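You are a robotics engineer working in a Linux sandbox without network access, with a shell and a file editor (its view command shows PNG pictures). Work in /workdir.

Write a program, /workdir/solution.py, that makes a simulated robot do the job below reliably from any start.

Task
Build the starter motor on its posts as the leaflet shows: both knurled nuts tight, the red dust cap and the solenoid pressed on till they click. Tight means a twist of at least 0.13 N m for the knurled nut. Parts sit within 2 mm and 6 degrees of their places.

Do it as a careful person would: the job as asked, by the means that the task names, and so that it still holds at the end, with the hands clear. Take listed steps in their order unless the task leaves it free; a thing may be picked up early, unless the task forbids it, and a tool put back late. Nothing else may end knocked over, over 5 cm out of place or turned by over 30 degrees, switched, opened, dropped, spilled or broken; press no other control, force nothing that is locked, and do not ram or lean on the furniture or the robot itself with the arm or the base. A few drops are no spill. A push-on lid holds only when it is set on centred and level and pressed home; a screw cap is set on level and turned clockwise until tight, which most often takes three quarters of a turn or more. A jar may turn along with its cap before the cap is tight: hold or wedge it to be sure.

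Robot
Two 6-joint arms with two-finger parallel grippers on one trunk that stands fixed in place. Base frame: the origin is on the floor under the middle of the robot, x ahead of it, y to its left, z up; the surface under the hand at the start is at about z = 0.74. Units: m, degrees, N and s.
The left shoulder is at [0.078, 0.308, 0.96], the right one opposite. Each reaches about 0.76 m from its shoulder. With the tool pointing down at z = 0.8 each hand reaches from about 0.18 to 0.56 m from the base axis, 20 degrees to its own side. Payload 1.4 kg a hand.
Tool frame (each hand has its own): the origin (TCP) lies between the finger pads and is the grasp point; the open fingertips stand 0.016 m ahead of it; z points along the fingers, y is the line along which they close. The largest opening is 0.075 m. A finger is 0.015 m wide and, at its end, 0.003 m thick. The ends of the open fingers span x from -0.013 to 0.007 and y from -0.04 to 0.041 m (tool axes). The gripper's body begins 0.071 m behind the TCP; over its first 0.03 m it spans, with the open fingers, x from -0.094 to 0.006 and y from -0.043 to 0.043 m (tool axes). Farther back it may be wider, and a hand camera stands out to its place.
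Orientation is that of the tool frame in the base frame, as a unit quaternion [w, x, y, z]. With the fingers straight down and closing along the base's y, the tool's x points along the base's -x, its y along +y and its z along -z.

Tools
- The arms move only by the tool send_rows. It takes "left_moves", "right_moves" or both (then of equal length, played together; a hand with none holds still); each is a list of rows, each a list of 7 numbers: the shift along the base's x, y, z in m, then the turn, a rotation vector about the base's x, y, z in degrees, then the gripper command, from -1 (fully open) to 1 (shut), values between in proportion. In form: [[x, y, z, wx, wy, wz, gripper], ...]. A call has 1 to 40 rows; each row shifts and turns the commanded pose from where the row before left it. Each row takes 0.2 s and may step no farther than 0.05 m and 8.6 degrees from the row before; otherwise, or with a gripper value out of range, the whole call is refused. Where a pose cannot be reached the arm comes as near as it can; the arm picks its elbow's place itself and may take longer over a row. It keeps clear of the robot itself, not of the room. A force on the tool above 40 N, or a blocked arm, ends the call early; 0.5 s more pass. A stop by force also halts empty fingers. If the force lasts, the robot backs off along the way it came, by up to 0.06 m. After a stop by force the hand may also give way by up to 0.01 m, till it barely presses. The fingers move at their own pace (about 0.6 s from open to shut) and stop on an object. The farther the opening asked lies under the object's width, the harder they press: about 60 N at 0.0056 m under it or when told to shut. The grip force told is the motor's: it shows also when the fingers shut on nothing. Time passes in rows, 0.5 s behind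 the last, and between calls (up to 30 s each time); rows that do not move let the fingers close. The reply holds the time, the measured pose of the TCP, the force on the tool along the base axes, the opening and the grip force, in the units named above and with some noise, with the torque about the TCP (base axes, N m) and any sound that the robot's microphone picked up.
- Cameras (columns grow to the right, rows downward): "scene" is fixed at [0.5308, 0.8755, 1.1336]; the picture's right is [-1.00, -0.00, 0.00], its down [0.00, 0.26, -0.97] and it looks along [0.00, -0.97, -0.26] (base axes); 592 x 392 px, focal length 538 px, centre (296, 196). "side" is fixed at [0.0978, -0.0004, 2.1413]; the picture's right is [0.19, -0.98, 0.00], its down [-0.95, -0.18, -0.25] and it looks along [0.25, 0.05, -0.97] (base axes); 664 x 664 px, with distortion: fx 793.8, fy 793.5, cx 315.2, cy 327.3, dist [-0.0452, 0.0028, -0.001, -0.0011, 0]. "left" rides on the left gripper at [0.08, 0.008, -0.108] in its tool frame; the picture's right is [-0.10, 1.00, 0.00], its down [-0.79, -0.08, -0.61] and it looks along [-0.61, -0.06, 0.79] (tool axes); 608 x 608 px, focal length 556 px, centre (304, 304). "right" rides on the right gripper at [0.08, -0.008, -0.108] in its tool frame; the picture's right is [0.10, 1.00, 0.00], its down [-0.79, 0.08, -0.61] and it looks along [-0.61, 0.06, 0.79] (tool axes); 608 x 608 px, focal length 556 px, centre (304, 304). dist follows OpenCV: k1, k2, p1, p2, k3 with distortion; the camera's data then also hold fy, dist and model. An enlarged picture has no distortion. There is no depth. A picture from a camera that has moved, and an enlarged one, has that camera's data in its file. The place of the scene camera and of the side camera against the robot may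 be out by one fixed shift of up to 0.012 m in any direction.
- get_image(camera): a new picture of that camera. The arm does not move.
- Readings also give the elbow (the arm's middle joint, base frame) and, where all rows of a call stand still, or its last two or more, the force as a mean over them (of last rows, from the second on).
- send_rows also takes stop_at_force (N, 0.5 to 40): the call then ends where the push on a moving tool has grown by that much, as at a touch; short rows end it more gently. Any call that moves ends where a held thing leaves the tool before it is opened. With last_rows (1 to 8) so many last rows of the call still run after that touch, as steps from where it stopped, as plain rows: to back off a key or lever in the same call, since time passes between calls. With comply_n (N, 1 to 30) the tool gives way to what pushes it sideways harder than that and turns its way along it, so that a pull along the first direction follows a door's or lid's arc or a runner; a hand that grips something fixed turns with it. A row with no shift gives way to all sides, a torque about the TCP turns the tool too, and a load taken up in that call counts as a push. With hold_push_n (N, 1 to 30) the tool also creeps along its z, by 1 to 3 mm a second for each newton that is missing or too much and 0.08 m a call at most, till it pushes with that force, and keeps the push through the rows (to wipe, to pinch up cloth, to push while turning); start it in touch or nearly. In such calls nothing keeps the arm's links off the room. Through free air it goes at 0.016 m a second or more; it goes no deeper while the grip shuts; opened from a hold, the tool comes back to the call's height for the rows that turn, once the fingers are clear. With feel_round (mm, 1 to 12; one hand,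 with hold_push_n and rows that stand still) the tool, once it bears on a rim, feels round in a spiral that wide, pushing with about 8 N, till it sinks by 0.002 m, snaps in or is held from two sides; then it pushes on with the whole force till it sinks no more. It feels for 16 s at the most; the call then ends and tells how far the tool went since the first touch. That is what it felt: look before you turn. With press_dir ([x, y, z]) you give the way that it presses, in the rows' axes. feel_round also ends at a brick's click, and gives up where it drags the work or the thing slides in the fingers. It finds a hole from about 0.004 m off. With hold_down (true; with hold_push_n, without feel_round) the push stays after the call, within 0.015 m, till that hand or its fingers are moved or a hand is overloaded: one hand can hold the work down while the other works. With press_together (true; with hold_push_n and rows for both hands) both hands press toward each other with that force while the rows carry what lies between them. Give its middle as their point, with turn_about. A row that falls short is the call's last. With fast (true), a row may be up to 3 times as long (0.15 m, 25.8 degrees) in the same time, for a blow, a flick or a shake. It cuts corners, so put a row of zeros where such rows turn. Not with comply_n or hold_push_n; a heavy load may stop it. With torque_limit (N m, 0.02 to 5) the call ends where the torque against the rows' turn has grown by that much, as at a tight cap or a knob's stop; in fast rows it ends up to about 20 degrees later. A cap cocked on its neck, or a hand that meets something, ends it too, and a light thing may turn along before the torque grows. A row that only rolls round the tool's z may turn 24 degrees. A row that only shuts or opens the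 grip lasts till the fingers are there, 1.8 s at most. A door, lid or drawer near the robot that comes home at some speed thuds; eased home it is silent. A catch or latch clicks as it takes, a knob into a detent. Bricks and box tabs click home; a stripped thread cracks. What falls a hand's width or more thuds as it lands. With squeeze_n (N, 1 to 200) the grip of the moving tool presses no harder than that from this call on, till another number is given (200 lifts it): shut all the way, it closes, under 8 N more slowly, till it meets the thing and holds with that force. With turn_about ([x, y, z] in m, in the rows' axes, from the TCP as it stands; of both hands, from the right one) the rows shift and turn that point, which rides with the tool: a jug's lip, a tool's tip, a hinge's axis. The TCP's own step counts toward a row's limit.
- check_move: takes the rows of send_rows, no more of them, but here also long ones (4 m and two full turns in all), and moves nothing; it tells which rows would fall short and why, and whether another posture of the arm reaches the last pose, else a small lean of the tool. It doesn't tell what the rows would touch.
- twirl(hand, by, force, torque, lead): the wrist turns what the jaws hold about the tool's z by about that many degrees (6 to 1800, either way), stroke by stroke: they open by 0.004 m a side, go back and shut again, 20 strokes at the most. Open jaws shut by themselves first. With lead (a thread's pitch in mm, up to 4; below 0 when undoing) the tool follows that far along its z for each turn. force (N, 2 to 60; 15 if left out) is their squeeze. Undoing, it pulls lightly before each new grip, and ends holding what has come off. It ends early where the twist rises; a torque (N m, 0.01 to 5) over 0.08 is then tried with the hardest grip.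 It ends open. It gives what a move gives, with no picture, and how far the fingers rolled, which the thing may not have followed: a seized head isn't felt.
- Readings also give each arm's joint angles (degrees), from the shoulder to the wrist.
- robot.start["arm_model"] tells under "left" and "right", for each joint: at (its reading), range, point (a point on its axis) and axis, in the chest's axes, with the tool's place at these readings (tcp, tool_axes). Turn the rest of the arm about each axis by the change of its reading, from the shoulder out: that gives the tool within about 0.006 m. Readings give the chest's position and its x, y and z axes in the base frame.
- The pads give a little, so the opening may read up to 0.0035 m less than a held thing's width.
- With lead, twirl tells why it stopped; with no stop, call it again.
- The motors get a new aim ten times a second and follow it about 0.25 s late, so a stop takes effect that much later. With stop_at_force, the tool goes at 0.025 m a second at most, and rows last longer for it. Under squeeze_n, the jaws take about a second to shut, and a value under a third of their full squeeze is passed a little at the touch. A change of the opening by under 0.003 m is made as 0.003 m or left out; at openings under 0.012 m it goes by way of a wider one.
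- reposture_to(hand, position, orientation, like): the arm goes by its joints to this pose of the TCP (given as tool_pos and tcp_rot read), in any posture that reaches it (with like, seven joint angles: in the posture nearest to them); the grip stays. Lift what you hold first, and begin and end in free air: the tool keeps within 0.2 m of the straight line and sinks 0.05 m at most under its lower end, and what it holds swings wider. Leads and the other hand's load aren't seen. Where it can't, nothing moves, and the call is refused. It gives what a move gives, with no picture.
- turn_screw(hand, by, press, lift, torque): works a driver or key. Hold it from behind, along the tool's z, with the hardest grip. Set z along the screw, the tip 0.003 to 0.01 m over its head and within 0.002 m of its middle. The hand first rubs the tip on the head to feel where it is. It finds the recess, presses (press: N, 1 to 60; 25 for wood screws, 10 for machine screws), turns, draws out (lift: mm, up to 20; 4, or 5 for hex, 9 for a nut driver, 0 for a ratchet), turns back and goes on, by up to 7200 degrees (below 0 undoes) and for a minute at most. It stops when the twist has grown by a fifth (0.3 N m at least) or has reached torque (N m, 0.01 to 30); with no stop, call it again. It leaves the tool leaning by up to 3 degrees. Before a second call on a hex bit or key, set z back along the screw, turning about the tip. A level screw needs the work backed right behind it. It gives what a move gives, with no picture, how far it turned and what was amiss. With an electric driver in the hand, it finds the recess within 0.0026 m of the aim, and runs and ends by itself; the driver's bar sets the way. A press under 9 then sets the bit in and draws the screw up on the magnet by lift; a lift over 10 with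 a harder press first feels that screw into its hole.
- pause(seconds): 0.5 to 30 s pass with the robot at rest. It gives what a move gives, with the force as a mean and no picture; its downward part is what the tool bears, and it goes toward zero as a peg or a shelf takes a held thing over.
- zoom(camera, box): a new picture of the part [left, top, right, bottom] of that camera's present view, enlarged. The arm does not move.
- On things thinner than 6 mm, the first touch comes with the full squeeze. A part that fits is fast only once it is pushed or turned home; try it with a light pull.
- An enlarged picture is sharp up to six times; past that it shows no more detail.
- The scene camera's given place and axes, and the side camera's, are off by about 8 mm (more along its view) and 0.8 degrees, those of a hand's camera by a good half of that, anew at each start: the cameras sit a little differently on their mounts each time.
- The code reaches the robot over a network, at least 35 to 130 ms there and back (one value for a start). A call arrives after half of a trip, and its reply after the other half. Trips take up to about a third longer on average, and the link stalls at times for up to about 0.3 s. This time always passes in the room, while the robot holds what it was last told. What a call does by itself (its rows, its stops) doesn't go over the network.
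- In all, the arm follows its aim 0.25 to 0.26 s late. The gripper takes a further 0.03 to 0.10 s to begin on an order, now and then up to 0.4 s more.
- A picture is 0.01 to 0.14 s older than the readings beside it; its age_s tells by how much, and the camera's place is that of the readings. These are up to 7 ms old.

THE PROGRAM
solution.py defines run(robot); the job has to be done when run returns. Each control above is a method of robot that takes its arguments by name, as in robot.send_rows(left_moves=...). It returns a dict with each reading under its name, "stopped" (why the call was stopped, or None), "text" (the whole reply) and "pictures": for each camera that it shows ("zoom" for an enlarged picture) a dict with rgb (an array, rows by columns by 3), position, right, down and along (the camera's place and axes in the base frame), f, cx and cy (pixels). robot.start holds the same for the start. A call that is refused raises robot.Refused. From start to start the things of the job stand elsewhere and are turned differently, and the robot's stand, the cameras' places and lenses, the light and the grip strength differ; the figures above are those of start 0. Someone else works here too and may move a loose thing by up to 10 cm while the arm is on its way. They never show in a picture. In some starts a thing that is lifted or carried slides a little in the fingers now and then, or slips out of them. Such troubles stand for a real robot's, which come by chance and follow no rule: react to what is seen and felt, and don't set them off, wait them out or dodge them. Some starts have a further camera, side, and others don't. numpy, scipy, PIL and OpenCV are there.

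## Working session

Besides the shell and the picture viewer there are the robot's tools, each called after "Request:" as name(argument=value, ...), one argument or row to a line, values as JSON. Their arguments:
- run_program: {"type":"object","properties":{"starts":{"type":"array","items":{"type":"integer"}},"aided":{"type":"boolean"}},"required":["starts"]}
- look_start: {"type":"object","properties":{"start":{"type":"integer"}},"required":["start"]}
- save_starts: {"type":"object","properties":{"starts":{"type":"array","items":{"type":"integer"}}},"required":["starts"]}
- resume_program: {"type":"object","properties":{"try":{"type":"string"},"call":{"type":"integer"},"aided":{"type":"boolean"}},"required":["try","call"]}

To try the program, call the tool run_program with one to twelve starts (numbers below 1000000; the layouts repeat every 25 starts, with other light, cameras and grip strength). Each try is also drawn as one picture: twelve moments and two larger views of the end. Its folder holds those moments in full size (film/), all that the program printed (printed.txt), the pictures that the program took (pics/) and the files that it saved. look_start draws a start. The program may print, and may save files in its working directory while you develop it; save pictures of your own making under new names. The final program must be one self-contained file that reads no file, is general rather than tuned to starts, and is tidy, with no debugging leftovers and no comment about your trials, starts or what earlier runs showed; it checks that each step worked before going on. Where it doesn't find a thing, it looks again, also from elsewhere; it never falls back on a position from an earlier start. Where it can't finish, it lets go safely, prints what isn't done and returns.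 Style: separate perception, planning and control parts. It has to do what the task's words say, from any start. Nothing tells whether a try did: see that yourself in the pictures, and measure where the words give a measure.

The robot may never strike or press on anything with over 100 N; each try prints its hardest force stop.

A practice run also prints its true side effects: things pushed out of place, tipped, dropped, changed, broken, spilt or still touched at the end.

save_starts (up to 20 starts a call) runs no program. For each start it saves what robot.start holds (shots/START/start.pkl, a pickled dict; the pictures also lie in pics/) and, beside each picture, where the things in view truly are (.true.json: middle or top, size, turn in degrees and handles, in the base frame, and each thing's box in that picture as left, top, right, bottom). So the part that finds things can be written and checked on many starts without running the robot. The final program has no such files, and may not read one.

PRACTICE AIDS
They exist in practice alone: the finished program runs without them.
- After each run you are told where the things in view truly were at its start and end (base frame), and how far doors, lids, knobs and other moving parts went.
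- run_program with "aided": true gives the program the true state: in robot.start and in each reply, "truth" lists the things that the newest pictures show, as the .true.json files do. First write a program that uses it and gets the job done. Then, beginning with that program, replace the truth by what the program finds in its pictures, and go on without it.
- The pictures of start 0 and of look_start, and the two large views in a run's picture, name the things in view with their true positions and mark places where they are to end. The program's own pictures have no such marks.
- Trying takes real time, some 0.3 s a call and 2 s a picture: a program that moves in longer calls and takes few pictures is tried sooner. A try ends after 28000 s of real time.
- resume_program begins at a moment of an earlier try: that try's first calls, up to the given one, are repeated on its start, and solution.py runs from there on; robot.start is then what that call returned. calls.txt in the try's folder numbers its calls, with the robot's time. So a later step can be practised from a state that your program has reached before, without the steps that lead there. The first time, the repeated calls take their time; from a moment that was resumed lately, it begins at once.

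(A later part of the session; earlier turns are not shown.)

```bash
cd /workdir; cat src/o_insertion.py
```

```text
from n_handling import *


class Insertion(Placing):
    """Takes a held part down onto its seat, watched by both hands' cameras. Heights are in mm above the board."""

    def __init__(self, job, transfer):
        super().__init__(job, transfer)
        self.step = self.site.step
        self.gate = self.step.gates[0]
        self.last = self.step.seat[2] + self.give.lift / MM
        self.watchers, self.steady, self.base_turns = [self.hand], False, [0]
        self.least_opening = self.give.opening

    @property
    def seat(self):
        """The seat, right under the middle of the tight spot that is next."""
        drift = self.world.drift(self.step, self.gate.height + self.gate.lead)
        return shifted(self.world.bench @ seat_pose(self.step), drift * self.gate.on_base)

    def tool_at(self, height):
        return raised(self.tool_for(self.world.leaning(self.step, self.seat)), EZ * (height - self.step.seat[2]) * MM)

    def offset(self, lead=0):
        """Where a point on the part's axis is: its miss across, and the height of the foot."""
        point = apply(inv(self.seat) @ self.tool @ self.load.T, EZ * lead * MM) / MM
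        return point + EZ * (self.step.seat[2] - lead)

    @property
    def height(self):
        return self.offset()[2]

    def point(self, height):
        return self.seat[:3, 3] + EZ * (height - self.step.seat[2]) * MM

    def look(self, height):
        """Measures the part against the motor."""
        views, load = self.sight.motor_views(self.watchers, self.point(height)), self.load
        fit = self.sight.measure_load(self.hand, views, self.steady)
        if self.step.base:
            self.sight.measure_built(self.world.built_part(self.step.base), views, self.base_turns)
        note("load", views, [(load.kind.shape, fit.seen_at), (self.world.motor_shape(), [self.world.bench] * 2)], fit=fit,
             anchors=np.array([v.anchor_score for v in views]), moved=motion_between(self.tool @ load.T, fit.T, fit.T[:3, 3]))
        if not any(view.anchored for view in views):
            raise Stuck("the motor can't be made out")
        if fit.score > 0.4:
            load.T, load.score, self.steady = inv(self.tool) @ fit.T, fit.score, True
        elif fit.count > 20:
            raise Stuck(f"the {load.kind.name} can't be made out in the hand")

    def check_way(self):
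        """Makes sure that the hand still has room on the way down, with the part lying in it as it does."""
        tools = np.array([self.tool_at(height) for height in np.linspace(self.gate.height + 3, self.last, 5)])
        width = self.load.width
        room = self.site.others.clearance(tools, width, np.r_[[width] * 4, self.least_opening], enough=MM)
        if room.min() < -1.2 * MM or solve_joints(self.hand, tools)[1].min() < 1.5:
            raise BadGrip(f"the {self.load.kind.name} has shifted in the hand")

    def align(self, above, aside):
        """Brings the part to a height over the next tight spot, so placed that the shoulder alone will swing it in."""
        height, lead, play, _ = self.gate
        rig, hand, dropped = self.rig, self.hand, self.last > height + 1
        if self.height > above + 10:
            rig.go_straight(hand, self.tool_at(above + 5), 0.008, rest=2, free=True)
        across = max((0.45 if dropped else 0.55) * play, 0.35)
        tolerances = across, across, min(above - height - 1, 1.6), 2.0, 2.0, 1.5 if self.step.kind.period else 10
        for attempt in range(4 if dropped else 3):
            self.look(height + lead)
            self.check_way()
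            sink = jacobian(hand, rig.joints(hand), self.point(height + lead))[:3, 1]
            goal = raised(self.tool_at(above), (sink / sink[2] * [1, 1, 0] * (above - height) * (not dropped) + aside) * MM)
            point = apply(self.load.T, EZ * lead * MM)
            note("miss", miss=rig.miss(hand, goal, point, tolerances) * in_metres(tolerances), foot=self.offset(lead))
            if rig.is_within(hand, goal, point, np.multiply(tolerances, 1.25 + 0.15 * attempt)):
                break
            rig.settle(hand, goal, point, tolerances, 7 if dropped else 5)

    def swing_down(self, depth, strain=0.7):
        """Lowers the part with the shoulder alone, until it is at a depth or bears on something."""
        rig, arm = self.rig, self.arm
        for _ in range(5):
            sink = jacobian(self.hand, rig.joints(self.hand), self.point(self.height))[2, 1]
            if self.height < depth + 1 or (arm.way[1] > 0 and arm.strain[1] > strain):
                break
            rig.step_joints(self.hand, SHOULDER_JOINT * min(self.height - depth, 6) * MM / -sink, rest=1)
            note("swing", foot=self.offset(), strain=arm.strain)
        return self.height < depth + 1.4

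    def wiggle(self, push, radius):
        """Bears down lightly and circles about the seat's axis."""
        self.arm.push, centre = push, self.tool_at(self.height)
        circle = [raised(centre, heading(a) * radius * MM * min(a / 270, 1, (900 - a) / 180)) for a in range(45, 901, 45)]
        self.rig.follow(self.hand, circle, rest=1)
        self.arm.push = 0.0
        note("wiggle", foot=self.offset(), strain=self.arm.strain)

    def enter(self, gate, depth):
        """Takes the part through a tight spot, feeling round for it where it does not go in at once."""
        self.gate = gate
        above = max(np.clip(self.height, gate.height + 2, gate.height + 3), self.last)
        for attempt, aside in enumerate((0 * EX, 0 * EX, EY, -EY, -EX, EX)):
            self.align(above, aside * gate.play)
            if self.last > gate.height + 1 or self.goes_in(depth, attempt):
                return
            self.rig.go_straight(self.hand, self.tool_at(above + 1), 0.004, rest=1)
            self.steady = False
        raise Stuck(f"the {self.load.kind.name} does not go in")

    def goes_in(self, depth, attempt):
        if not self.swing_down(depth):
            self.wiggle(min(1.5 + attempt, 4), min(2 + 0.7 * attempt, 4))
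        return self.height < depth + 1.4

    def lower(self):
        """Lets the part down where it is guided."""
        if self.last >= self.step.gates[-1].height - 2.5:
            return
        enough = self.last + (2.5 if self.give.lift else 1.0)
        if self.height > enough + 3:
            self.rig.go_straight(self.hand, self.tool_at(self.last), 0.005, rest=1)
            note("down", foot=self.offset(), strain=self.arm.strain)
        for push in (1.5, 3):
            if self.height > enough and not self.swing_down(enough - 1.5):
                self.wiggle(push, 1.5)
        if self.height > max(self.last, self.step.seat[2] + self.step.slide) + 3.5:
            raise Stuck(f"the {self.load.kind.name} does not go down")

    def approach(self):
        hand, kind, first = self.hand, self.step.kind, self.gate.height
        hover, lowest = self.tool_at(first + 12), self.tool_at(self.last)
        sweep = np.array([raised(hover, self.give.carry), hover, lowest, raised(lowest, self.give.way)])
        self.mover.go_to(hand, sweep[0])
        self.mover.make_room(hand, sweep[:2])
        self.arm.exit = [tool[:3, 3] for tool in sweep[1::-1]]
        self.rig.go_straight(hand, hover, 0.012, rest=2, free=True)
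        points = [heading(a) * kind.shape.girth + EZ * z for a in range(0, 360, 45) for z in (0.003, kind.height / 2)]
        self.watchers = self.mover.watch(hand, self.point(first + 3) + np.array(points), self.tool_at(first + 3), sweep)

    def descend(self):
        gates = self.step.gates
        for gate, floor in zip(gates, [gate.height + 2 for gate in gates[1:]] + [self.last]):
            if self.height > gate.height - 1 and self.last < gate.height + 4:
                self.enter(gate, max(gate.height - 3.5, floor, self.last))
        self.lower()

    def run(self):
        """Returns views of the seat after the hand has left it."""
        self.approach()
        self.descend()
        self.let_go(self.give.opening)
        self.withdraw(self.give.way)
        return self.sight.seat_views(self.watchers, self.step)


class PlanetInsertion(Insertion):
    """A planet is let go once it is seen to have caught its pin, since the ring's rim stops the fingers there."""

    def __init__(self, job, transfer):
        super().__init__(job, transfer)
        self.rim, self.pin = self.step.gates
        self.last, self.least_opening, self.stalls = self.pin.height - 2, self.load.width, 0

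    def look(self, height):
        super().look(height)
        fingertips = apply(inv(self.load.T), gripper_points(np.array([self.arm.width]))[0])[:, 2].min() / MM
        self.last = max(self.rim.height - fingertips, self.pin.height - 2.5)

    def check_way(self):
        if self.last > self.pin.height - 0.7 or self.stalls > 3:
            raise BadGrip("the planet gear lies too deep in the hand")
        super().check_way()

    def has_caught(self):
        self.steady = False
        self.look(self.pin.height)
        x, y, height = self.offset()
        tilt = angle_between((self.tool @ self.load.T)[:3, 2], self.world.leaning(self.step, self.seat)[:3, 2])
        note("caught?", foot=self.offset(), tilt=tilt, last=self.last)
        centred = self.steady and self.load.score > 0.5 and math.hypot(x, y) < 1.0
        caught = centred and height < self.pin.height - 0.7 and tilt < 7
        self.stalls += centred and not caught
        return caught

    def turn_carrier(self):
        """Cranks the carrier round to its place by the pin that the planet has caught. Tells whether it still has it."""
        carrier = self.world.built_part(CARRIER)
        for _ in range(5 * (self.world.count_built(PLANET) < 2)):
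            error = yaw_of(carrier.T[:3, 0])
            if abs(error) < 3:
                break
            by = np.clip(-error, -15, 15)
            arm = self.seat[:3, 3] - self.world.bench[:3, 3]
            goal = raised(self.tool_at(self.last + 0.3), turn(EZ, by + 1.5 * np.sign(by)) @ arm - arm)
            self.rig.settle(self.hand, goal, self.load.T[:3, 3], (0.5, 0.5, 0.7, 3, 3, 10))
            self.base_turns = np.linspace(0, 1.2 * by, 5)
            caught, self.base_turns = self.has_caught(), [0]
            note("crank", before=error, after=yaw_of(carrier.T[:3, 0]))
            if not caught:
                return False
        return True

    def descend(self):
        for attempt in range(16):
            self.gate = self.rim if self.height > self.rim.height - 0.5 else self.pin
            above = self.gate.height + 2.5
            if self.height < above - 1.3:
                self.rig.go_straight(self.hand, raised(self.tool, EZ * (above - self.height) * MM), 0.004, rest=1)
            self.align(above, heading(137 * attempt) * 0.35 * (attempt > 3))
            self.swing_down(self.pin.height + 2 if self.gate is self.rim else self.last - 1, strain=0.45)
            if self.height < self.pin.height + 0.2 and self.has_caught() and self.turn_carrier():
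                return
        raise Stuck("the planet gear does not catch its pin")


class PressFit(Insertion):
    """A part that is pressed on till it clicks."""

    def goes_in(self, depth, attempt):
        if not self.swing_down(depth):
            self.wiggle(2 + attempt / 2, 2)
        return self.height < max(self.gate.height - 1.5, depth + 1.4)

    def lower(self):
        rig, hand, arm, seat = self.rig, self.hand, self.arm, self.step.seat[2]
        rig.heard = ""
        if self.height > seat + 10:
            rig.go_straight(hand, self.tool_at(seat + 6), 0.005, rest=1)
            note("down", foot=self.offset(), strain=arm.strain)
        self.swing_down(seat)
        if self.height > seat + 5:
            self.wiggle(3, 1.5)
        for push in range(3, 37, 3):
            before = self.offset()
            if "snap" in rig.heard:
                break
            if push == 18:
                rig.play({hand: [arm.aim]}, squeeze_n=max(self.load.kind.squeeze, 40))
            arm.push = push
            rig.play({hand: [arm.aim]}, pace=0.2, rest=1)
            note("press", push=push, foot=self.offset(), strain=arm.strain, F=rig.reply[hand + "_wrist_force"], heard=rig.heard)
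            if np.linalg.norm(self.offset() - before) > 9 or math.hypot(*self.offset()[:2]) > 4 + 0.15 * push:
                break
        arm.push = 0.0
        rig.play({hand: [arm.aim]}, pace=0.3, rest=1)
        if "snap" not in rig.heard:
            self.look(seat + 5)
            if self.height > seat + 0.7:
                raise Stuck(f"the {self.load.kind.name} has not clicked")


class NutInsertion(Insertion):
    """A nut is set on the end of its stud, where the thread begins."""

    THREAD = 164.5

    def goes_in(self, depth, attempt):
        if not self.swing_down(self.THREAD):
            self.wiggle(min(1.5 + attempt, 4), min(1.5 + 0.7 * attempt, 4))
        return self.height < self.THREAD + 2

    def lower(self):
        pass


INSERTIONS = {PLANET: PlanetInsertion, CAP: PressFit, SOLENOID: PressFit, NUT: NutInsertion}


class Tightening(Skill):
    """Turns a nut down its stud, in strokes about the stud's axis. Heights are in mm above the nut's seat."""

    PITCH, CLEAR, TIGHT = 1.0, 0.15, 0.18

    def __init__(self, job, step, nut):
        self.seat, self.nut = job.world.seat(step), nut
        self.axis = np.r_[self.seat[:2, 3], job.world.board_top]
        plan = best_stroke(job.world, self.axis, nut)
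        if plan is None:
            raise Stuck("there is no way to turn the nut")
        hand, self.stroke, self.entry = plan
        super().__init__(job, hand)
        self.watchers, self.height, self.at = [hand], 0.0, self.entry

    def tools(self, rows, lift=0.0):
        return raised(self.stroke[rows], np.multiply.outer(self.height + lift, EZ * MM))

    def look(self):
        views = self.sight.motor_views(self.watchers, apply(self.world.bench, self.nut.middle), without=self.nut)
        fit = self.sight.measure_nut(self.nut, views)
        note("nut", views, [(NUT.shape, fit.seen_at)], fit=fit, moved=motion_between(self.seat, fit.T, self.seat[:3, 3]), anchors=np.array([v.anchor_score for v in views]))
        if fit.score > 0.5 and any(view.anchored for view in views):
            self.height = (fit.T[2, 3] - self.seat[2, 3]) / MM
            self.nut.T = inv(self.world.bench) @ shifted(self.seat, EZ * self.height * MM)

    def swing(self, to, lift=0.0, **options):
        """Turns the hand to a pose of the stroke, rising on the way by lift."""
        if to != self.at:
            rows = [*range(self.at, to, 4 if to > self.at else -4)[1:], to]
            self.rig.follow(self.hand, self.tools(rows, lift * (np.array(rows) != to)), pace=3.0, fast=True, rest=1, **options)
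            self.at = to

    def take_hold(self, squeeze):
        self.swing(0, lift=3, free=True)
        self.rig.settle(self.hand, self.tools(0), EZ * 12 * MM, (2.2, 2.2, 1.3, 3, 3, 5), 4)
        self.rig.shut(self.hand, squeeze)
        if abs(self.arm.width - 16.6 * MM) > 2 * MM:
            raise Stuck("the grip has missed the nut")

    def turn(self, rows):
        """Turns the nut on by some poses of the stroke. Tells the twist there, beyond that of a nut that runs free."""
        to = min(self.at + rows, len(self.stroke) - 1)
        self.height -= (to - self.at) * STROKE_STEP / 360 * self.PITCH
        self.swing(to)
        twist = self.rig.reply[self.hand + "_torque"][2]
        note("turn", at=to, h=round(self.height, 2), w=self.arm.width, T=twist, s6=round(self.arm.strain[5], 2), heard=self.rig.heard)
        return twist - np.median(self.arm.free_twists or [0.04])

    def end_stroke(self, look):
        self.let_go(NUT_OPENING)
        if look:
            self.swing(0, lift=3, free=True)
            self.look()

    def approach(self):
        above = raised(self.stroke[self.entry], EZ * NUT_HEADROOM)
        sweep = np.r_[self.stroke[::6], self.stroke[-1:], above[None]]
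        self.mover.make_room(self.hand, sweep)
        self.mover.go_to(self.hand, above, NUT_OPENING)
        points = self.seat[:3, 3] + np.array([heading(a) * 10 + EZ * z for a in range(0, 360, 45) for z in (2, 11)]) * MM
        self.watchers = self.mover.watch(self.hand, points, self.stroke[0], sweep)
        self.look()
        self.rig.settle(self.hand, above, EZ * 12 * MM, (2.5, 2.5, 5, 3, 3, 5), 3)
        self.arm.exit = [above[:3, 3]]
        self.rig.go_straight(self.hand, self.tools(self.entry), 0.012, rest=2, free=True)

    def run_down(self):
        """Spins the nut in whole strokes with a light grip, until it is just clear of its seat."""
        seen = self.height
        for stroke in range(48):
            rows = int((self.height - self.CLEAR) / self.PITCH * 360 / STROKE_STEP)
            if rows < 12:
                return
            self.take_hold(10 + 5 * (stroke // 16))
            self.turn(rows)
            self.arm.free_twists.append(self.rig.reply[self.hand + "_torque"][2])
            look = stroke % 4 == 3 or rows <= self.at
            self.end_stroke(look)
            if stroke % 12 == 11:
                if self.height > seen - 0.5:
                    break
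                seen = self.height
        raise Stuck("the nut does not run down its stud")

    def pull_tight(self):
        """Turns the nut in short steps until the twist has risen, and then on until the jaws have slipped round it."""
        for stroke in range(8):
            self.take_hold(32 + 7 * (stroke // 3))
            twists = []
            while self.at < len(self.stroke) - 1 and max(twists[:-3], default=0) < self.TIGHT:
                twists.append(self.turn(3))
            self.end_stroke(look=True)
            if max(twists[:-2], default=0) >= self.TIGHT and self.height < 0.8:
                return
        raise Stuck("the nut does not get tight")

    def run(self, tight):
        self.approach()
        self.run_down()
        if tight:
            self.pull_tight()
        self.swing(self.entry, lift=3, free=True)
        self.rig.go_straight(self.hand, raised(self.stroke[self.entry], EZ * NUT_HEADROOM), 0.012)
        self.arm.exit = []
```

```bash
cd /workdir; cat src/p_job.py src/n_handling.py
```

```text
from o_insertion import *

ATTEMPTS, SEARCHES = 20, 6
SEAT_SIGHTS = (0, 0.7), (50, 0.55), (-40, 0.85), (-50, 0.5), (30, 0.8)
NUT_STEPS = [step for step in STEPS if step.kind is NUT]


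class Job:
    """Builds the motor step by step, and tries again where something goes wrong."""

    def __init__(self, robot):
        self.robot = robot
        self.calibration = Calibration(robot.start)
        self.world = World(self.calibration.bench())
        self.rig = Rig(robot, self.calibration)
        self.sight = Sight(robot, self.rig, self.calibration, self.world)
        self.mover = Mover(self.rig, self.calibration, self.world)
        self.scout = Scout(self)
        self.last_seen, self.nuts_tight = {}, False
        self.seat_sights = itertools.cycle(SEAT_SIGHTS)

    def holder(self):
        return next((hand for hand in HANDS if self.rig.arms[hand].load), None)

    def way_to_fetch(self, step):
        """The first move for the handiest loose part of a step's kind, or else for another that is in its way."""
        world = self.world
        things = [thing for thing in world.loose if thing.kind is step.kind]
        things = [thing for thing in things if world.on_motor(thing.middle)] or things

        def cheapest(tight):
            plans = [next_transfer(Site(Setting(world, thing), thing.T, tight=tight), step) for thing in things]
            return min(plans, key=lambda plan: plan[1])[0]

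        transfer = cheapest(False)
        if transfer is None and not world.on_motor(things[0].middle) and things[0].score > CLEAR_CREDIT:
            transfer = clearing_move(world, things[0], step) or cheapest(True)
        if transfer is None:
            world.doubt(things[0])
            raise Lost(step.kind, things[0].middle, "can't be gripped where it seems to lie")
        return transfer

    def plan(self, step, direct):
        """The next move toward doing a step. Unless it may be direct, a held part is set down first."""
        if hand := self.holder():
            here = InHand(self.world, hand, self.rig.arms[hand].load)
            transfer = (here.setting.thing.kind is step.kind and next_transfer(here, step, direct)[0]) or way_down(here)
            if transfer is None:
                raise Stuck(f"there is no way to set the {here.setting.thing.kind.name} down")
        else:
            transfer = self.way_to_fetch(step)
        note("==", kind=transfer.target.thing.kind.name, hand=transfer.hand, cost=round(transfer.cost, 1), tilt=transfer.target.grips.tilt[transfer.give.index], lift=transfer.give.lift, direct=bool(transfer.target.step))
        return transfer

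    def perform(self, skill):
        """Runs a skill. The pose of the hand at which one has failed is shunned from then on."""
        try:
            return skill.run()
        except Stuck:
            self.world.failed_tools.append((skill.hand, skill.planned))
            raise

    def look_at_seat(self, step):
        """Views of a step's seat from both hands, each time from other places."""
        kind, views, (aside, steepness) = step.kind, [], next(self.seat_sights)
        points = apply(self.world.seat(step), np.array([heading(a) * kind.shape.girth * 0.8 + EZ * kind.height for a in range(0, 360, 45)]))
        for hand in HANDS:
            def preference(lines):
                length = np.linalg.norm(lines, axis=1)
                return 4 * length + np.abs(lines[:, 2] / length + steepness) + lines @ heading(SIDE[hand] * (90 + aside)) / length

            self.mover.park(other(hand))
            if self.mover.look_from(hand, points, (0.2, 0.25, 0.31), preference, self.world.motor()):
                views += self.sight.seat_views([hand], step)
        return views

    def check_seat(self, step, views):
        """Books a part as built if the views show it on its seat, and as loose if they show it near there."""
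        world, kind, seat = self.world, step.kind, self.world.seat(step)
        if kind is NUT:
            seat = shifted(seat, EZ * (NutInsertion.THREAD - step.seat[2]) * MM)
        self.last_seen[kind] = seat[:3, 3]
        for again in (False, True):
            views = self.look_at_seat(step) if again or not views else views
            fit = self.sight.measure_seated(kind, seat, views)
            seen = any(view.anchored for view in views) and fit.score > 0.45 + 0.1 * (kind is PLANET) and credit_for(kind, fit, views, world.motor()) > 0.25
            note("after", views, [(kind.shape, fit.seen_at), (world.motor_shape(), [world.bench] * 2)], fit=fit, moved=motion_between(seat, fit.T, seat[:3, 3]), anchors=np.array([v.anchor_score for v in views]), paint=round(painted(kind, fit, views, world.motor()), 2))
            if seen and is_seated(kind, fit.T, seat):
                world.built.append(Thing(kind, inv(world.bench) @ (fit.T if kind in LOOSELY_SEATED else seat)))
                return True
        if seen:
            world.loose.append(Thing(kind, fit.T))
        return False

    def recover(self, trouble):
        """Takes both hands back into free air after a trouble."""
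        note("TROUBLE", trouble=trouble)
        if isinstance(trouble, Lost):
            self.last_seen[trouble.kind] = trouble.where
        try:
            for hand, arm in self.rig.arms.items():
                if arm.grip > 0.99 and not arm.load:
                    self.rig.let_go(hand, arm.width + 10 * MM)
                self.mover.back_out(hand)
            if isinstance(trouble, NoWay):
                with contextlib.suppress(NoWay):
                    self.mover.park_both()
        except Stuck as further:
            self.recover(further)

    def is_missing(self, kind):
        known = self.world.built + self.world.loose + [arm.load for arm in self.rig.arms.values() if arm.load]
        return sum(thing.kind is kind for thing in known) < sum(step.kind is kind for step in STEPS)

    def find_again(self, step):
        """Looks for a lost part. Tells whether it has turned up on its seat."""
        where = self.last_seen.get(step.kind)
        if where is not None and np.linalg.norm((where - self.world.seat(step)[:3, 3])[:2]) < 0.03 and self.check_seat(step, []):
            return True
        if self.is_missing(step.kind):
            self.scout.search(step.kind, where)
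        return False

    def build(self, step):
        """Puts a part on its seat, by way of the board where it has to be gripped anew."""
        kind, world, failures, searches = step.kind, self.world, 0, 0
        world.failed_tools = []
        for _ in range(ATTEMPTS):
            searches += self.is_missing(kind)
            if searches > SEARCHES:
                break
            try:
                for lost in [lost for lost in self.last_seen if lost is not kind and self.is_missing(lost)]:
                    self.scout.search(lost, self.last_seen.pop(lost))
                if self.is_missing(kind) and self.find_again(step):
                    return
                transfer = self.plan(step, direct=failures < 2)
                if not self.holder():
                    failures = 0
                    self.perform(Picking(self, transfer))
                if transfer.target.step is None:
                    self.perform(SettingDown(self, transfer))
                elif self.check_seat(step, self.perform(INSERTIONS.get(kind, Insertion)(self, transfer))):
                    return
            except Stuck as trouble:
                failures += 1 + isinstance(trouble, BadGrip)
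                self.recover(trouble)
        raise Stuck(f"the {kind.name} could not be put in its place")

    def tighten(self):
        """Runs both nuts down before either is pulled tight, so that the bracket stays level."""
        far, near = zip(NUT_STEPS, [thing for thing in self.world.built if thing.kind is NUT])
        for (step, nut), tight in ((far, False), (near, True), (far, True)):
            for attempt in range(4):
                try:
                    Tightening(self, step, nut).run(tight)
                    break
                except Stuck as trouble:
                    self.recover(trouble)
            else:
                raise Stuck("a nut could not be tightened")
        self.nuts_tight = True

    def prepare(self):
        self.scout.calibrate(view_of(self.robot.start["pictures"]["scene"]))
        self.scout.survey([step.kind for step in STEPS])

    def assemble(self):
        for step in STEPS[len(self.world.built):]:
            self.build(step)
            if step is NUT_STEPS[-1]:
                self.tighten()

    def stand_clear(self):
        """Sets down whatever is still held, and parks both hands."""
        for _ in range(4):
            try:
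                if hand := self.holder():
                    transfer = way_down(InHand(self.world, hand, self.rig.arms[hand].load))
                    if transfer:
                        self.perform(SettingDown(self, transfer))
                self.mover.park_both()
                return
            except Stuck as trouble:
                self.recover(trouble)

    def left_to_do(self):
        return [f"fit the {step.kind.name}" for step in STEPS[len(self.world.built):]] + ["tighten the nuts"] * (not self.nuts_tight)


def run(robot):
    job = Job(robot)
    try:
        job.prepare()
        job.assemble()
    except Stuck as trouble:
        print(f"Stopped, since {trouble}. Not done: {', '.join(job.left_to_do())}.")
    else:
        print("The starter motor is built.")
    job.stand_clear()
from mm_scout import *


class Skill:
    """Something that one hand does in the course of a transfer."""

    def __init__(self, job, hand):
        self.rig, self.sight, self.mover, self.world = job.rig, job.sight, job.mover, job.world
        self.hand, self.arm = hand, job.rig.arms[hand]

    @property
    def tool(self):
        return self.rig.tool(self.hand)

    def let_go(self, opening):
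        """Opens the fingers. Where something keeps them from it, they hold on to what they have."""
        load = self.arm.load
        self.rig.let_go(self.hand, opening)
        if load and self.arm.width < load.width + MM:
            self.rig.shut(self.hand, load.kind.squeeze)
            self.arm.hold(load)
            raise BadGrip(f"the fingers have no room to open from the {load.kind.name}")

    def withdraw(self, way):
        self.arm.exit = [self.tool[:3, 3] + way]
        self.rig.go_straight(self.hand, raised(self.tool, way), 0.012)
        self.arm.exit = []


class Picking(Skill):
    """Takes up a loose part."""

    def __init__(self, job, transfer):
        super().__init__(job, transfer.hand)
        self.site, self.take, self.thing = transfer.source, transfer.take, transfer.source.thing
        self.grip, self.planned = self.site.grips.tools[self.take.index], self.site.tools(self.take.index)

    @property
    def goal(self):
        return self.thing.T @ self.grip

    def locate(self):
        """Measures the part from where the hand's camera is. Tells whether it was seen."""
        thing, kind = self.thing, self.thing.kind
        view = self.sight.picture(self.hand, thing.middle, kind.shape.radius + 15 * MM)
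        occluders = self.world.bodies(without=thing)
        fit = self.sight.measure_thing(thing, view, 10)
        turned = refined(kind, fit.T, [view], occluders, stiffness((2, 2, 0.7), (2, 2, 10)))
        if gap(turned.T, fit.T)[1] > 10 and support(kind, turned, [view], occluders) > 1.08 * support(kind, fit, [view], occluders):
            fit = turned
        note("locate", [view], [(kind.shape, fit.seen_at)], fit=fit, moved=motion_between(thing.T, fit.T, thing.middle), paint=round(painted(kind, fit, [view], occluders), 2))
        seen = fit.score > 0.62 or (fit.score > 0.35 and credit_for(kind, fit, [view], occluders) > 0.27)
        if seen:
            thing.T, self.arm.fix = spun_toward(kind, fit.T, thing.T), fit.T @ inv(fit.seen_at[0])
        return seen

    def gone(self):
        self.world.doubt(self.thing)
        return Lost(self.thing.kind, self.thing.middle, "is not where it was")

    def inspect(self):
        thing, skin = self.thing, self.thing.kind.shape.skin

        def preference(lines):
            length = np.linalg.norm(lines, axis=1)
            return 4 * length + np.abs(lines[:, 2] / length + 0.75)

        if not self.mover.look_from(self.hand, apply(thing.T, skin[::len(skin) // 20 + 1]), (0.18, 0.23, 0.3), preference,
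                                    self.world.bodies(without=thing)):
            raise Stuck(f"the {thing.kind.name} can't be seen")
        if not self.locate():
            raise self.gone()

    def approach(self):
        """Brings the open hand to the start of its way in, measuring the part from as near as it can."""
        hand, take = self.hand, self.take
        nearer = [raised(self.goal, unit(take.way) * d) for d in np.arange(min(np.linalg.norm(take.way), 0.05), 0.012, -0.005)]
        shares = [self.sight.would_show(hand, tool, take.opening, self.thing) for tool in nearer]
        self.mover.make_room(hand, [self.goal, raised(self.goal, take.way)])
        doubted = self.world.is_doubted(self.thing)
        if max(shares) < 0.5 or doubted:
            self.inspect()
        self.mover.go_to(hand, raised(self.goal, take.way), take.opening)
        self.arm.exit = [self.tool[:3, 3]]
        if max(shares) >= 0.5:
            lookout = next(tool for tool, share in zip(nearer, shares) if share > max(shares) - 0.1)
            if gap(lookout, self.tool)[0] > 8 * MM:
                self.rig.go_straight(hand, lookout, 0.02, rest=1, free=True)
            if not self.locate() and not doubted:
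                raise self.gone()
        distance, angle = gap(self.goal, self.planned)
        if distance > 9 * MM or angle > 12:
            raise Stuck(f"the {self.thing.kind.name} lies otherwise than was planned for")

    def feel_ground(self):
        """Sets the open fingertips lightly on the ground round the part, to learn how high the hand truly is."""
        rig, hand, arm = self.rig, self.hand, self.arm
        spot = self.thing.middle - EZ * self.thing.kind.height / 2

        def over_ground(tool):
            return apply(tool, gripper_points(np.array([arm.width]))[0])[:, 2].min() - spot[2]

        sink = jacobian(hand, rig.joints(hand), spot)[2, 1]
        rig.go_straight(hand, raised(self.goal, -EZ * (over_ground(self.goal) + 3 * MM)), 0.006, rest=1)
        for _ in range(4):
            before = over_ground(self.tool)
            rig.step_joints(hand, SHOULDER_JOINT * 3 * MM / -sink, rest=1)
            error = over_ground(self.tool)
            note("touch", before=before / MM, error=error / MM, strain=arm.strain)
            if before - error < 0.7 * MM and arm.strain[1] > 0.25:
                break
        line = spot - apply(self.tool, self.rig.calibration.mount(hand)[:3, 3])
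        arm.fix = shifted(arm.fix, line / -line[2] * np.clip(error + 0.2 * MM, -3.5 * MM, 3.5 * MM))
        rig.go_straight(hand, self.goal, 0.006, rest=2, free=True)

    def run(self):
        rig, hand, arm, thing, take, grips = self.rig, self.hand, self.arm, self.thing, self.take, self.site.grips
        self.approach()
        rig.go_straight(hand, raised(self.goal, unit(take.way) * 4 * MM), 0.015, rest=2, free=True)
        if grips.shallow[take.index]:
            self.feel_ground()
        tolerances = (1.0, 1.0, 0.4, 3, 3, 4) if grips.shallow[take.index] else (1.3, 1.3, 1.0, 2, 2, 3)
        rig.settle(hand, self.goal, EZ * 13 * MM, tolerances, 7)
        note("at grip", miss=motion_between(self.tool, self.goal, self.goal[:3, 3]))
        rig.shut(hand, thing.kind.squeeze)
        note("shut", width=arm.width, miss=motion_between(self.tool, self.goal, self.goal[:3, 3]))
        width = grips.width[take.index]
        if abs(arm.width - width + 1.2 * MM) > 3.5 * MM or arm.width < 0.4 * width:
            self.let_go(take.opening)
            self.withdraw(take.way)
            raise Stuck(f"the grip has missed the {thing.kind.name}")
        held = inv(self.tool) @ thing.T
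        arm.hold(Load(thing.kind, shifted(held, EY * (inv(self.grip) - held)[1, 3]), grips.listed[grips.group[take.index]]))
        self.world.loose.remove(thing)
        lifted = raised(self.tool, EZ * self.site.headroom)
        arm.exit = [lifted[:3, 3], lifted[:3, 3] + take.carry]
        rig.go_straight(hand, lifted, 0.008)
        rig.go_straight(hand, raised(lifted, take.carry), 0.015)
        arm.exit = []


class Placing(Skill):
    """Puts down what a hand holds."""

    def __init__(self, job, transfer):
        super().__init__(job, transfer.hand)
        self.site, self.give, self.load = transfer.target, transfer.give, self.arm.load
        self.planned = self.site.tools(self.give.index)
        if self.load.kind.flips and (self.planned @ self.load.T)[:3, 2] @ self.site.T[:3, 2] < 0:
            self.load.T = self.load.T @ end_for_end(self.load.kind)

    def tool_for(self, T):
        """The tool pose that has the part at a pose, turned about its axis as near as it can be to the plan."""
        return spun_toward(self.load.kind, T, self.planned @ self.load.T) @ inv(self.load.T)


class SettingDown(Placing):
    """Sets a part down on the board, to be gripped anew."""

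    def run(self):
        rig, hand, arm, give = self.rig, self.hand, self.arm, self.give
        goal = self.tool_for(self.site.T)
        above = raised(goal, EZ * self.site.headroom)
        self.mover.make_room(hand, [goal, raised(above, give.carry)])
        self.mover.go_to(hand, raised(above, give.carry))
        arm.exit = [above[:3, 3], self.tool[:3, 3]]
        rig.go_straight(hand, above, 0.012, rest=2, free=True)
        rig.settle(hand, above, self.load.middle, (4, 4, 3, 1.5, 1.5, 5), 2)
        rig.go_straight(hand, raised(goal, -EZ * 2 * MM), 0.004, rest=1)
        sink = jacobian(hand, rig.joints(hand), apply(goal, self.load.middle))[2, 1]
        for _ in range(5):
            before = self.tool[2, 3]
            rig.step_joints(hand, SHOULDER_JOINT * 3 * MM / -sink, rest=1)
            note("set", over=(self.tool[2, 3] - goal[2, 3]) / MM, strain=arm.strain)
            if before - self.tool[2, 3] < MM and arm.strain[1] > 0.25:
                break
        rest = come_to_rest(self.world, self.load.kind, self.tool @ self.load.T)
        self.let_go(give.opening)
        self.world.loose.append(Thing(self.load.kind, rest))
        self.withdraw(give.way)
```

```bash
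cd /workdir; cp solution.py scratch/stub_backup.py; cat dev/stub.py; cat tools/brief.py; python3 tools/brief.py 043_start30 | awk '$1>=318' | cut -c1-220 | head -80
```

```text
import sys
sys.path.insert(0, '/workdir/dev')
from devjob import drive
def run(robot):
    drive(robot)
"""brief.py RUNFOLDER [regex to drop] : compact notes"""
import re,sys
drop=sys.argv[2] if len(sys.argv)>2 else None
for l in open('/workdir/runs/'+sys.argv[1]+'/notes.txt'):
    l=re.sub(r'np.float64\((-?\d+\.\d\d?)\d*\)',r'\1',l.rstrip()); l=re.sub(r' +',' ',l); l=re.sub(r'(\.\d{4})\d+',r'\1',l).replace('[ ','[').replace(' ]',']')
    if drop and re.search(drop,l): continue
    print(l[:200])
FOUND field frame 0.80 [569 211 791] t0, dust cap 0.81 [475 -124 757] t0, armature 0.75 [640 122 790] t0, solenoid 0.85 [582 -204 772] t90, brush plate 0.74 [500 112 758] t0, ring gear 0.68 [331 147 7
STEP s0 call 46 t 119 real 420 in calls 88 cpu 60 MB 348
STEP s1 call 102 t 247 real 641 in calls 245 cpu 87 MB 348
STEP s2 call 142 t 324 real 754 in calls 315 cpu 109 MB 348
STEP s3 call 173 t 376 real 858 in calls 410 cpu 114 MB 348
STEP s4 call 198 t 431 real 955 in calls 468 cpu 127 MB 348
STEP s5 call 251 t 516 real 1119 in calls 567 cpu 144 MB 348
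STEP s6 call 320 t 623 real 1293 in calls 697 cpu 161 MB 348
STEP s7 call 415 t 782 real 1603 in calls 918 cpu 204 MB 348
STEP s8 call 443 t 823 real 1678 in calls 989 cpu 207 MB 348
STEP s9 call 477 t 878 real 1757 in calls 1056 cpu 215 MB 348
STEP s10 call 529 t 946 real 1875 in calls 1163 cpu 224 MB 348
STEP s11 call 569 t 993 real 1954 in calls 1236 cpu 230 MB 348
STEP s12 call 594 t 1031 real 2020 in calls 1295 cpu 236 MB 348
STEP s13 call 641 t 1098 real 2277 in calls 1545 cpu 242 MB 348
318 1114.0 at grip miss [-0.51 -0.17 -0.26 -0.55 -0.37 -0.27]
319 1115.8 shut width 0.0164 miss [-0.92 -0.46 -0.35 -0.56 -0.36 -0.34]
320 1128.5 load score [0.69 0.81] n [109 47] anchors [0.76 0.77] moved [-1.81 1.22 1.33 0.57 0.5 -0.12]
321 1128.5 miss miss [4.07 -3.43 -6.92 -1.12 -0.99 0.29] foot [-3.93 3.22 179.92]
322 1131.7 load score [0.64 0.78] n [110 44] anchors [0.76 0.8] moved [-0.1 0.02 0.1 0.87 1.23 -0.06]
323 1131.7 miss miss [0.07 0.01 1.89 -1.42 -2.17 -0.27] foot [0.1 -0.19 171.11]
324 1133.8 swing foot [0.71 -0.56 168.22] strain [-0.04 0.3 -0.2 0.49 -0.16 0.02]
325 1134.8 swing foot [0.71 -0.54 168.11] strain [-0.09 0.57 -0.24 0.55 -0.18 -0.06]
326 1135.9 swing foot [0.58 0.05 164.29] strain [-0.09 0.37 -0.22 0.49 -0.28 -0.07]
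327 1138.2 after score [0.83 0.84] n [120 120] moved [0.3 0.26 0.36 -0.32 0.59 0.47] anchors [0.78 0.77] paint 0.79
STEP s14 call 670 t 1138 real 2353 in calls 1619 cpu 245 MB 348
328 1138.2 == kind knurled nut hand right cost 1.6 tilt 50.0 lift 0.0 direct True
329 1144.3 locate score [0.81] n [120] moved [0.61 1.19 0.09 -0.39 0.54 -0.] paint 0.72
330 1149.8 at grip miss [-0.29 0.92 -0.07 -0.16 -0.39 0.64]
331 1151.6 shut width 0.0156 miss [1.25 0.16 0.85 -0.34 -0.66 0.42]
332 1167.9 load score [0.75 0.79] n [105 61] anchors [0.7 0.74] moved [0.56 0.49 0.39 0.42 -0.43 -0.01]
333 1167.9 miss miss [-0.14 -0.45 -7.94 -0.36 0.5 -0.03] foot [0.32 0.64 180.94]
334 1171.4 load score [0.76 0.77] n [105 60] anchors [0.71 0.74] moved [0.11 0.05 0.05 0.11 0.19 -0.11]
335 1171.4 miss miss [0.49 0.07 0.7 0.55 -0.12 -0.56] foot [-0.3 0.12 172.3]
336 1173.1 swing foot [-0.03 0.18 166.47] strain [-0.12 -0.02 -0.33 0.61 -0.1 0.08]
337 1174.2 swing foot [0.11 0.14 166.09] strain [-0.11 0.23 -0.41 0.75 -0.1 0.08]
338 1175.2 swing foot [0. 0.12 164.82] strain [-0.11 0.16 -0.34 0.66 -0.12 0.01]
339 1177.5 after score [0.84 0.83] n [119 121] moved [0.17 0.37 0.33 0.03 0.83 -0.3] anchors [0.68 0.73] paint 0.82
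STEP nuts call 698 t 1178 real 2421 in calls 1683 cpu 248 MB 348
340 1192.2 nut score [0.74 0.79] n [107 113] moved [0.07 0.11 5.91 -0.4 0.43 0.01] anchors [0.88 0.77]
341 1204.7 turn at 28 h 5.52 w 0.0169 T 0.02 s6 -0.31 heard snap
342 1212.4 turn at 28 h 5.13 w 0.0161 T 0.08 s6 -0.18 heard snap
343 1222.0 TROUBLE trouble the grip has missed the nut
344 1229.7 nut score [0.8 0.8] n [107 114] moved [0.1 0.11 5.29 -0.42 0.38 -0.] anchors [0.9 0.79]
345 1239.5 turn at 28 h 4.9 w 0.0161 T 0.04 s6 -0.32 heard snap
346 1248.2 turn at 28 h 4.51 w 0.0156 T 0.04 s6 -0.33 heard snap
347 1254.8 blocked strain [-0.02 -0.74 3.53 -1.55 -0.15 -0.18]
348 1254.8 TROUBLE trouble the hand has met something
349 1260.2 nut score [0.8 0.82] n [107 113] moved [0.07 0.06 4.56 -0.37 0.38 -0.01] anchors [0.85 0.77]
350 1269.0 turn at 28 h 4.17 w 0.0161 T -0.01 s6 0.11 heard snap
351 1281.6 turn at 28 h 3.78 w 0.0161 T 0.04 s6 -0.03 heard snap
352 1290.6 turn at 28 h 3.39 w 0.0161 T 0.07 s6 -0.23 heard snap
353 1296.4 blocked strain [-0.02 -1.84 5.27 -1.54 0.06 0.09]
354 1296.4 TROUBLE trouble the hand has met something
355 1302.1 nut score [0.8 0.81] n [107 123] moved [0.11 0.14 3.32 -0.34 0.28 -0.06] anchors [0.83 0.77]
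356 1311.1 turn at 28 h 2.93 w 0.0159 T 0.02 s6 -0.24 heard snap
357 1318.1 blocked strain [0.01 -1.45 3.87 -0.71 -0.23 0.29]
358 1318.1 TROUBLE trouble the hand has met something
GAVE UP a nut could not be tightened ['fit the solenoid plunger']
STEP end call 791 t 1327 real 2739 in calls 1993 cpu 255 MB 348
```

```bash
cd /workdir; cat tools/calls.py; python3 tools/calls.py 043_start30 left 1192 1225 | cut -c1-250; python3 tools/calls.py 043_start30 right 1192 1225 | cut -c1-250 | head -40
```

```text
"""calls.py RUNFOLDER hand t0 t1 : the calls of a run in a span of time"""
import sys,pickle,numpy as np
sys.path.insert(0,'/workdir/src')
L=pickle.load(open('/workdir/runs/'+sys.argv[1]+'/log.pkl','rb')); h=sys.argv[2]; a,b=map(float,sys.argv[3:5])
np.set_printoptions(precision=1,suppress=True,linewidth=200)
for e in L:
    r=e['reply']
    if h+'_width' in r and a<r['t']<b:
        st=e['aims'] and e['aims'][h][0]-np.delete(r[h+'_joint angles'],2)
        print(e['n'],e['call'][:6],r['t'],np.array(r[h+'_tool_pos'])*1000,'w',r[h+'_width'],'F',r[h+'_wrist_force'],'aim-q',st,r.get('stopped') or '',r.get('heard') or '',[(k[0],len(v)) for k,v in e['kw'].items() if 'moves' in k])
703 send_r 1192.2 [459.7   8.  962.4] w 0.0294 F [2.0, -0.8, 0.7] aim-q [ 0.3 -0.4  0.5 -0.2  0.6  0.2]   [('r', 13)]
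706 send_r 1194.1 [459.4   6.  967.7] w 0.0294 F [-1.1, 1.4, -1.8] aim-q [ 0.2 -1.3  1.3 -0.9 -0.2  0. ]   [('l', 2)]
707 send_r 1195.8 [459.9   5.1 934.9] w 0.0294 F [4.9, -4.4, 1.5] aim-q [ 0.2 -1.4  1.4 -1.2  0.6  0. ]   [('l', 5)]
708 send_r 1197.0 [460.3   2.3 945.8] w 0.0294 F [2.8, -3.0, 2.2] aim-q [ 0.1 -0.3  2.6 -1.4  0.6  0.2]   [('l', 2)]
709 send_r 1198.3 [457.7   4.7 934.6] w 0.0294 F [-0.4, 0.6, 0.7] aim-q [ 0.1 -0.2  1.5 -0.7  0.5  0.2]   [('l', 3)]
710 send_r 1199.5 [459.3   3.8 936.7] w 0.0294 F [-1.1, 1.6, 0.1] aim-q [ 0.  -0.8  1.7 -1.2  0.5 -0.1]   [('l', 3)]
711 send_r 1200.6 [461.    2.8 938.7] w 0.0294 F [0.1, 0.5, -0.4] aim-q [ 0.1 -0.8  1.3 -0.6  0.5  0.2]   [('l', 2)]
712 send_r 1202.4 [460.3   3.8 937. ] w 0.0169 F [-2.1, 2.8, -0.1] aim-q [ 0.  -0.2 -0.6  0.3  0.2  0. ]   [('l', 2)]
713 send_r 1204.7 [470.1  12.3 934.9] w 0.0169 F [-4.0, 0.5, -1.2] aim-q [-0.7 -1.1  2.1 -1.4 -0.2 -0.7]   [('l', 8)]
714 send_r 1205.7 [471.8  12.8 936.6] w 0.0299 F [-5.3, 1.6, -1.6] aim-q [-0.5 -1.7  3.  -1.8 -0.  -0.3]   [('l', 2)]
715 send_r 1208.0 [461.8   3.  939.9] w 0.0299 F [4.1, -3.1, 2.5] aim-q [ 0.3 -2.4  5.3 -3.1  0.6  0.1]   [('l', 8)]
716 send_r 1210.1 [460.5   3.9 939.7] w 0.0172 F [0.2, -0.9, 0.5] aim-q [ 0.1 -1.7  3.5 -2.4  0.2 -0. ]   [('l', 2)]
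717 send_r 1212.4 [469.3  11.3 936. ] w 0.0161 F [0.0, -0.9, -1.0] aim-q [-0.8 -2.2  3.7 -2.8 -0.1 -0.6]   [('l', 8)]
718 send_r 1213.5 [472.3  12.6 936.5] w 0.0302 F [3.6, -2.6, 0.8] aim-q [-0.3 -1.3  1.6 -1.   0.1 -0.4]   [('l', 2)]
719 send_r 1215.8 [463.1   0.9 946.7] w 0.0302 F [3.5, -3.8, 2.7] aim-q [ 0.2 -1.5  4.3 -2.2  0.5  0. ]   [('l', 8)]
720 send_r 1217.0 [460.8   3.1 935.2] w 0.0302 F [-1.1, 0.9, -0.9] aim-q [ 0.2 -1.2  2.2 -1.   0.4  0.3]   [('l', 3)]
721 send_r 1218.3 [461.7   2.2 939.9] w 0.0302 F [1.8, -1.1, 0.0] aim-q [ 0.2 -1.3  1.8 -1.   0.4  0.3]   [('l', 3)]
722 send_r 1219.3 [460.8   2.7 938.4] w 0.0302 F [2.4, -2.1, -0.4] aim-q [ 0.2 -0.7  0.4  0.1  0.4  0.3]   [('l', 2)]
723 send_r 1222.0 [461.9   2.5 947.3] w 0.0008 F [2.8, -0.6, 1.4] aim-q [ 0.  -0.2  0.6 -0.3 -0.1  0.1]   [('l', 2)]
724 send_r 1223.2 [462.4   2.4 949.3] w 0.0107 F [-3.5, 3.4, -1.6] aim-q [-0.1 -0.5  1.6 -0.9 -0.2  0.1]   [('l', 2)]
725 send_r 1224.7 [481.1 -10.5 979.3] w 0.0107 F [0.0, -0.6, 1.4] aim-q [-0.3  0.7 -0.1  0.2  0.1 -0.1]   [('l', 4)]
703 send_r 1192.2 [ 339.  -207.4 1083.2] w 0.0749 F [1.9, 0.3, 1.7] aim-q [ 0.  -0.2  0.3 -0.3 -0.6 -0.6]   [('r', 13)]
706 send_r 1194.1 [ 339.  -207.4 1083.2] w 0.0749 F [2.0, -0.4, 1.8] aim-q [ 0.  -0.2  0.3 -0.3 -0.6 -0.6]   [('l', 2)]
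707 send_r 1195.8 [ 338.9 -207.3 1083.1] w 0.0749 F [1.5, -1.3, 1.6] aim-q [ 0.  -0.2  0.3 -0.3 -0.6 -0.6]   [('l', 5)]
708 send_r 1197.0 [ 338.9 -207.3 1083.1] w 0.0749 F [1.5, -0.1, 1.7] aim-q [-0.1 -0.2  0.3 -0.3 -0.6 -0.6]   [('l', 2)]
709 send_r 1198.3 [ 338.9 -207.3 1083. ] w 0.0749 F [1.9, 0.1, 1.4] aim-q [-0.1 -0.2  0.2 -0.3 -0.6 -0.6]   [('l', 3)]
710 send_r 1199.5 [ 338.8 -207.3 1083. ] w 0.0749 F [2.0, -0.6, 2.4] aim-q [-0.1 -0.2  0.2 -0.3 -0.6 -0.6]   [('l', 3)]
711 send_r 1200.6 [ 338.8 -207.2 1083. ] w 0.0749 F [1.3, 0.1, 1.2] aim-q [-0.1 -0.2  0.2 -0.3 -0.6 -0.6]   [('l', 2)]
712 send_r 1202.4 [ 338.8 -207.2 1082.9] w 0.0749 F [1.9, -0.3, 1.7] aim-q [-0.1 -0.2  0.2 -0.3 -0.6 -0.6]   [('l', 2)]
713 send_r 1204.7 [ 338.7 -207.2 1082.9] w 0.0749 F [2.0, -0.3, 1.9] aim-q [-0.1 -0.2  0.2 -0.3 -0.6 -0.6]   [('l', 8)]
714 send_r 1205.7 [ 338.7 -207.1 1082.9] w 0.0749 F [2.2, -1.2, 1.4] aim-q [-0.1 -0.2  0.2 -0.3 -0.6 -0.6]   [('l', 2)]
715 send_r 1208.0 [ 338.7 -207.1 1082.8] w 0.0749 F [1.9, 0.3, 1.2] aim-q [-0.1 -0.2  0.2 -0.2 -0.6 -0.6]   [('l', 8)]
716 send_r 1210.1 [ 338.6 -207.  1082.8] w 0.0749 F [1.4, 0.1, 2.3] aim-q [-0.1 -0.2  0.2 -0.2 -0.6 -0.6]   [('l', 2)]
717 send_r 1212.4 [ 338.6 -207.  1082.7] w 0.0749 F [2.1, -0.5, 2.0] aim-q [-0.1 -0.1  0.2 -0.2 -0.6 -0.6]   [('l', 8)]
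718 send_r 1213.5 [ 338.6 -207.  1082.7] w 0.0749 F [1.2, 0.4, 1.6] aim-q [-0.1 -0.1  0.1 -0.2 -0.6 -0.6]   [('l', 2)]
719 send_r 1215.8 [ 338.5 -206.9 1082.7] w 0.0749 F [1.0, 0.5, 0.8] aim-q [-0.1 -0.1  0.1 -0.2 -0.6 -0.6]   [('l', 8)]
720 send_r 1217.0 [ 338.5 -206.9 1082.7] w 0.0749 F [1.6, -0.2, 0.7] aim-q [-0.1 -0.1  0.1 -0.2 -0.6 -0.6]   [('l', 3)]
721 send_r 1218.3 [ 338.6 -206.9 1082.7] w 0.0749 F [1.0, -0.1, 1.1] aim-q [-0.1 -0.1  0.1 -0.2 -0.6 -0.6]   [('l', 3)]
722 send_r 1219.3 [ 338.6 -206.9 1082.7] w 0.0749 F [2.6, 0.3, 1.6] aim-q [-0.1 -0.1  0.1 -0.2 -0.6 -0.6]   [('l', 2)]
723 send_r 1222.0 [ 338.5 -206.9 1082.7] w 0.0749 F [2.1, 0.6, 0.5] aim-q [-0.1 -0.1  0.1 -0.2 -0.5 -0.6]   [('l', 2)]
724 send_r 1223.2 [ 338.5 -206.9 1082.7] w 0.0749 F [0.6, -0.3, 1.2] aim-q [-0.2 -0.1  0.1 -0.2 -0.5 -0.6]   [('l', 2)]
725 send_r 1224.7 [ 338.5 -206.9 1082.7] w 0.0749 F [2.2, -0.3, 0.4] aim-q [-0.2 -0.1  0.1 -0.2 -0.5 -0.6]   [('l', 4)]
```

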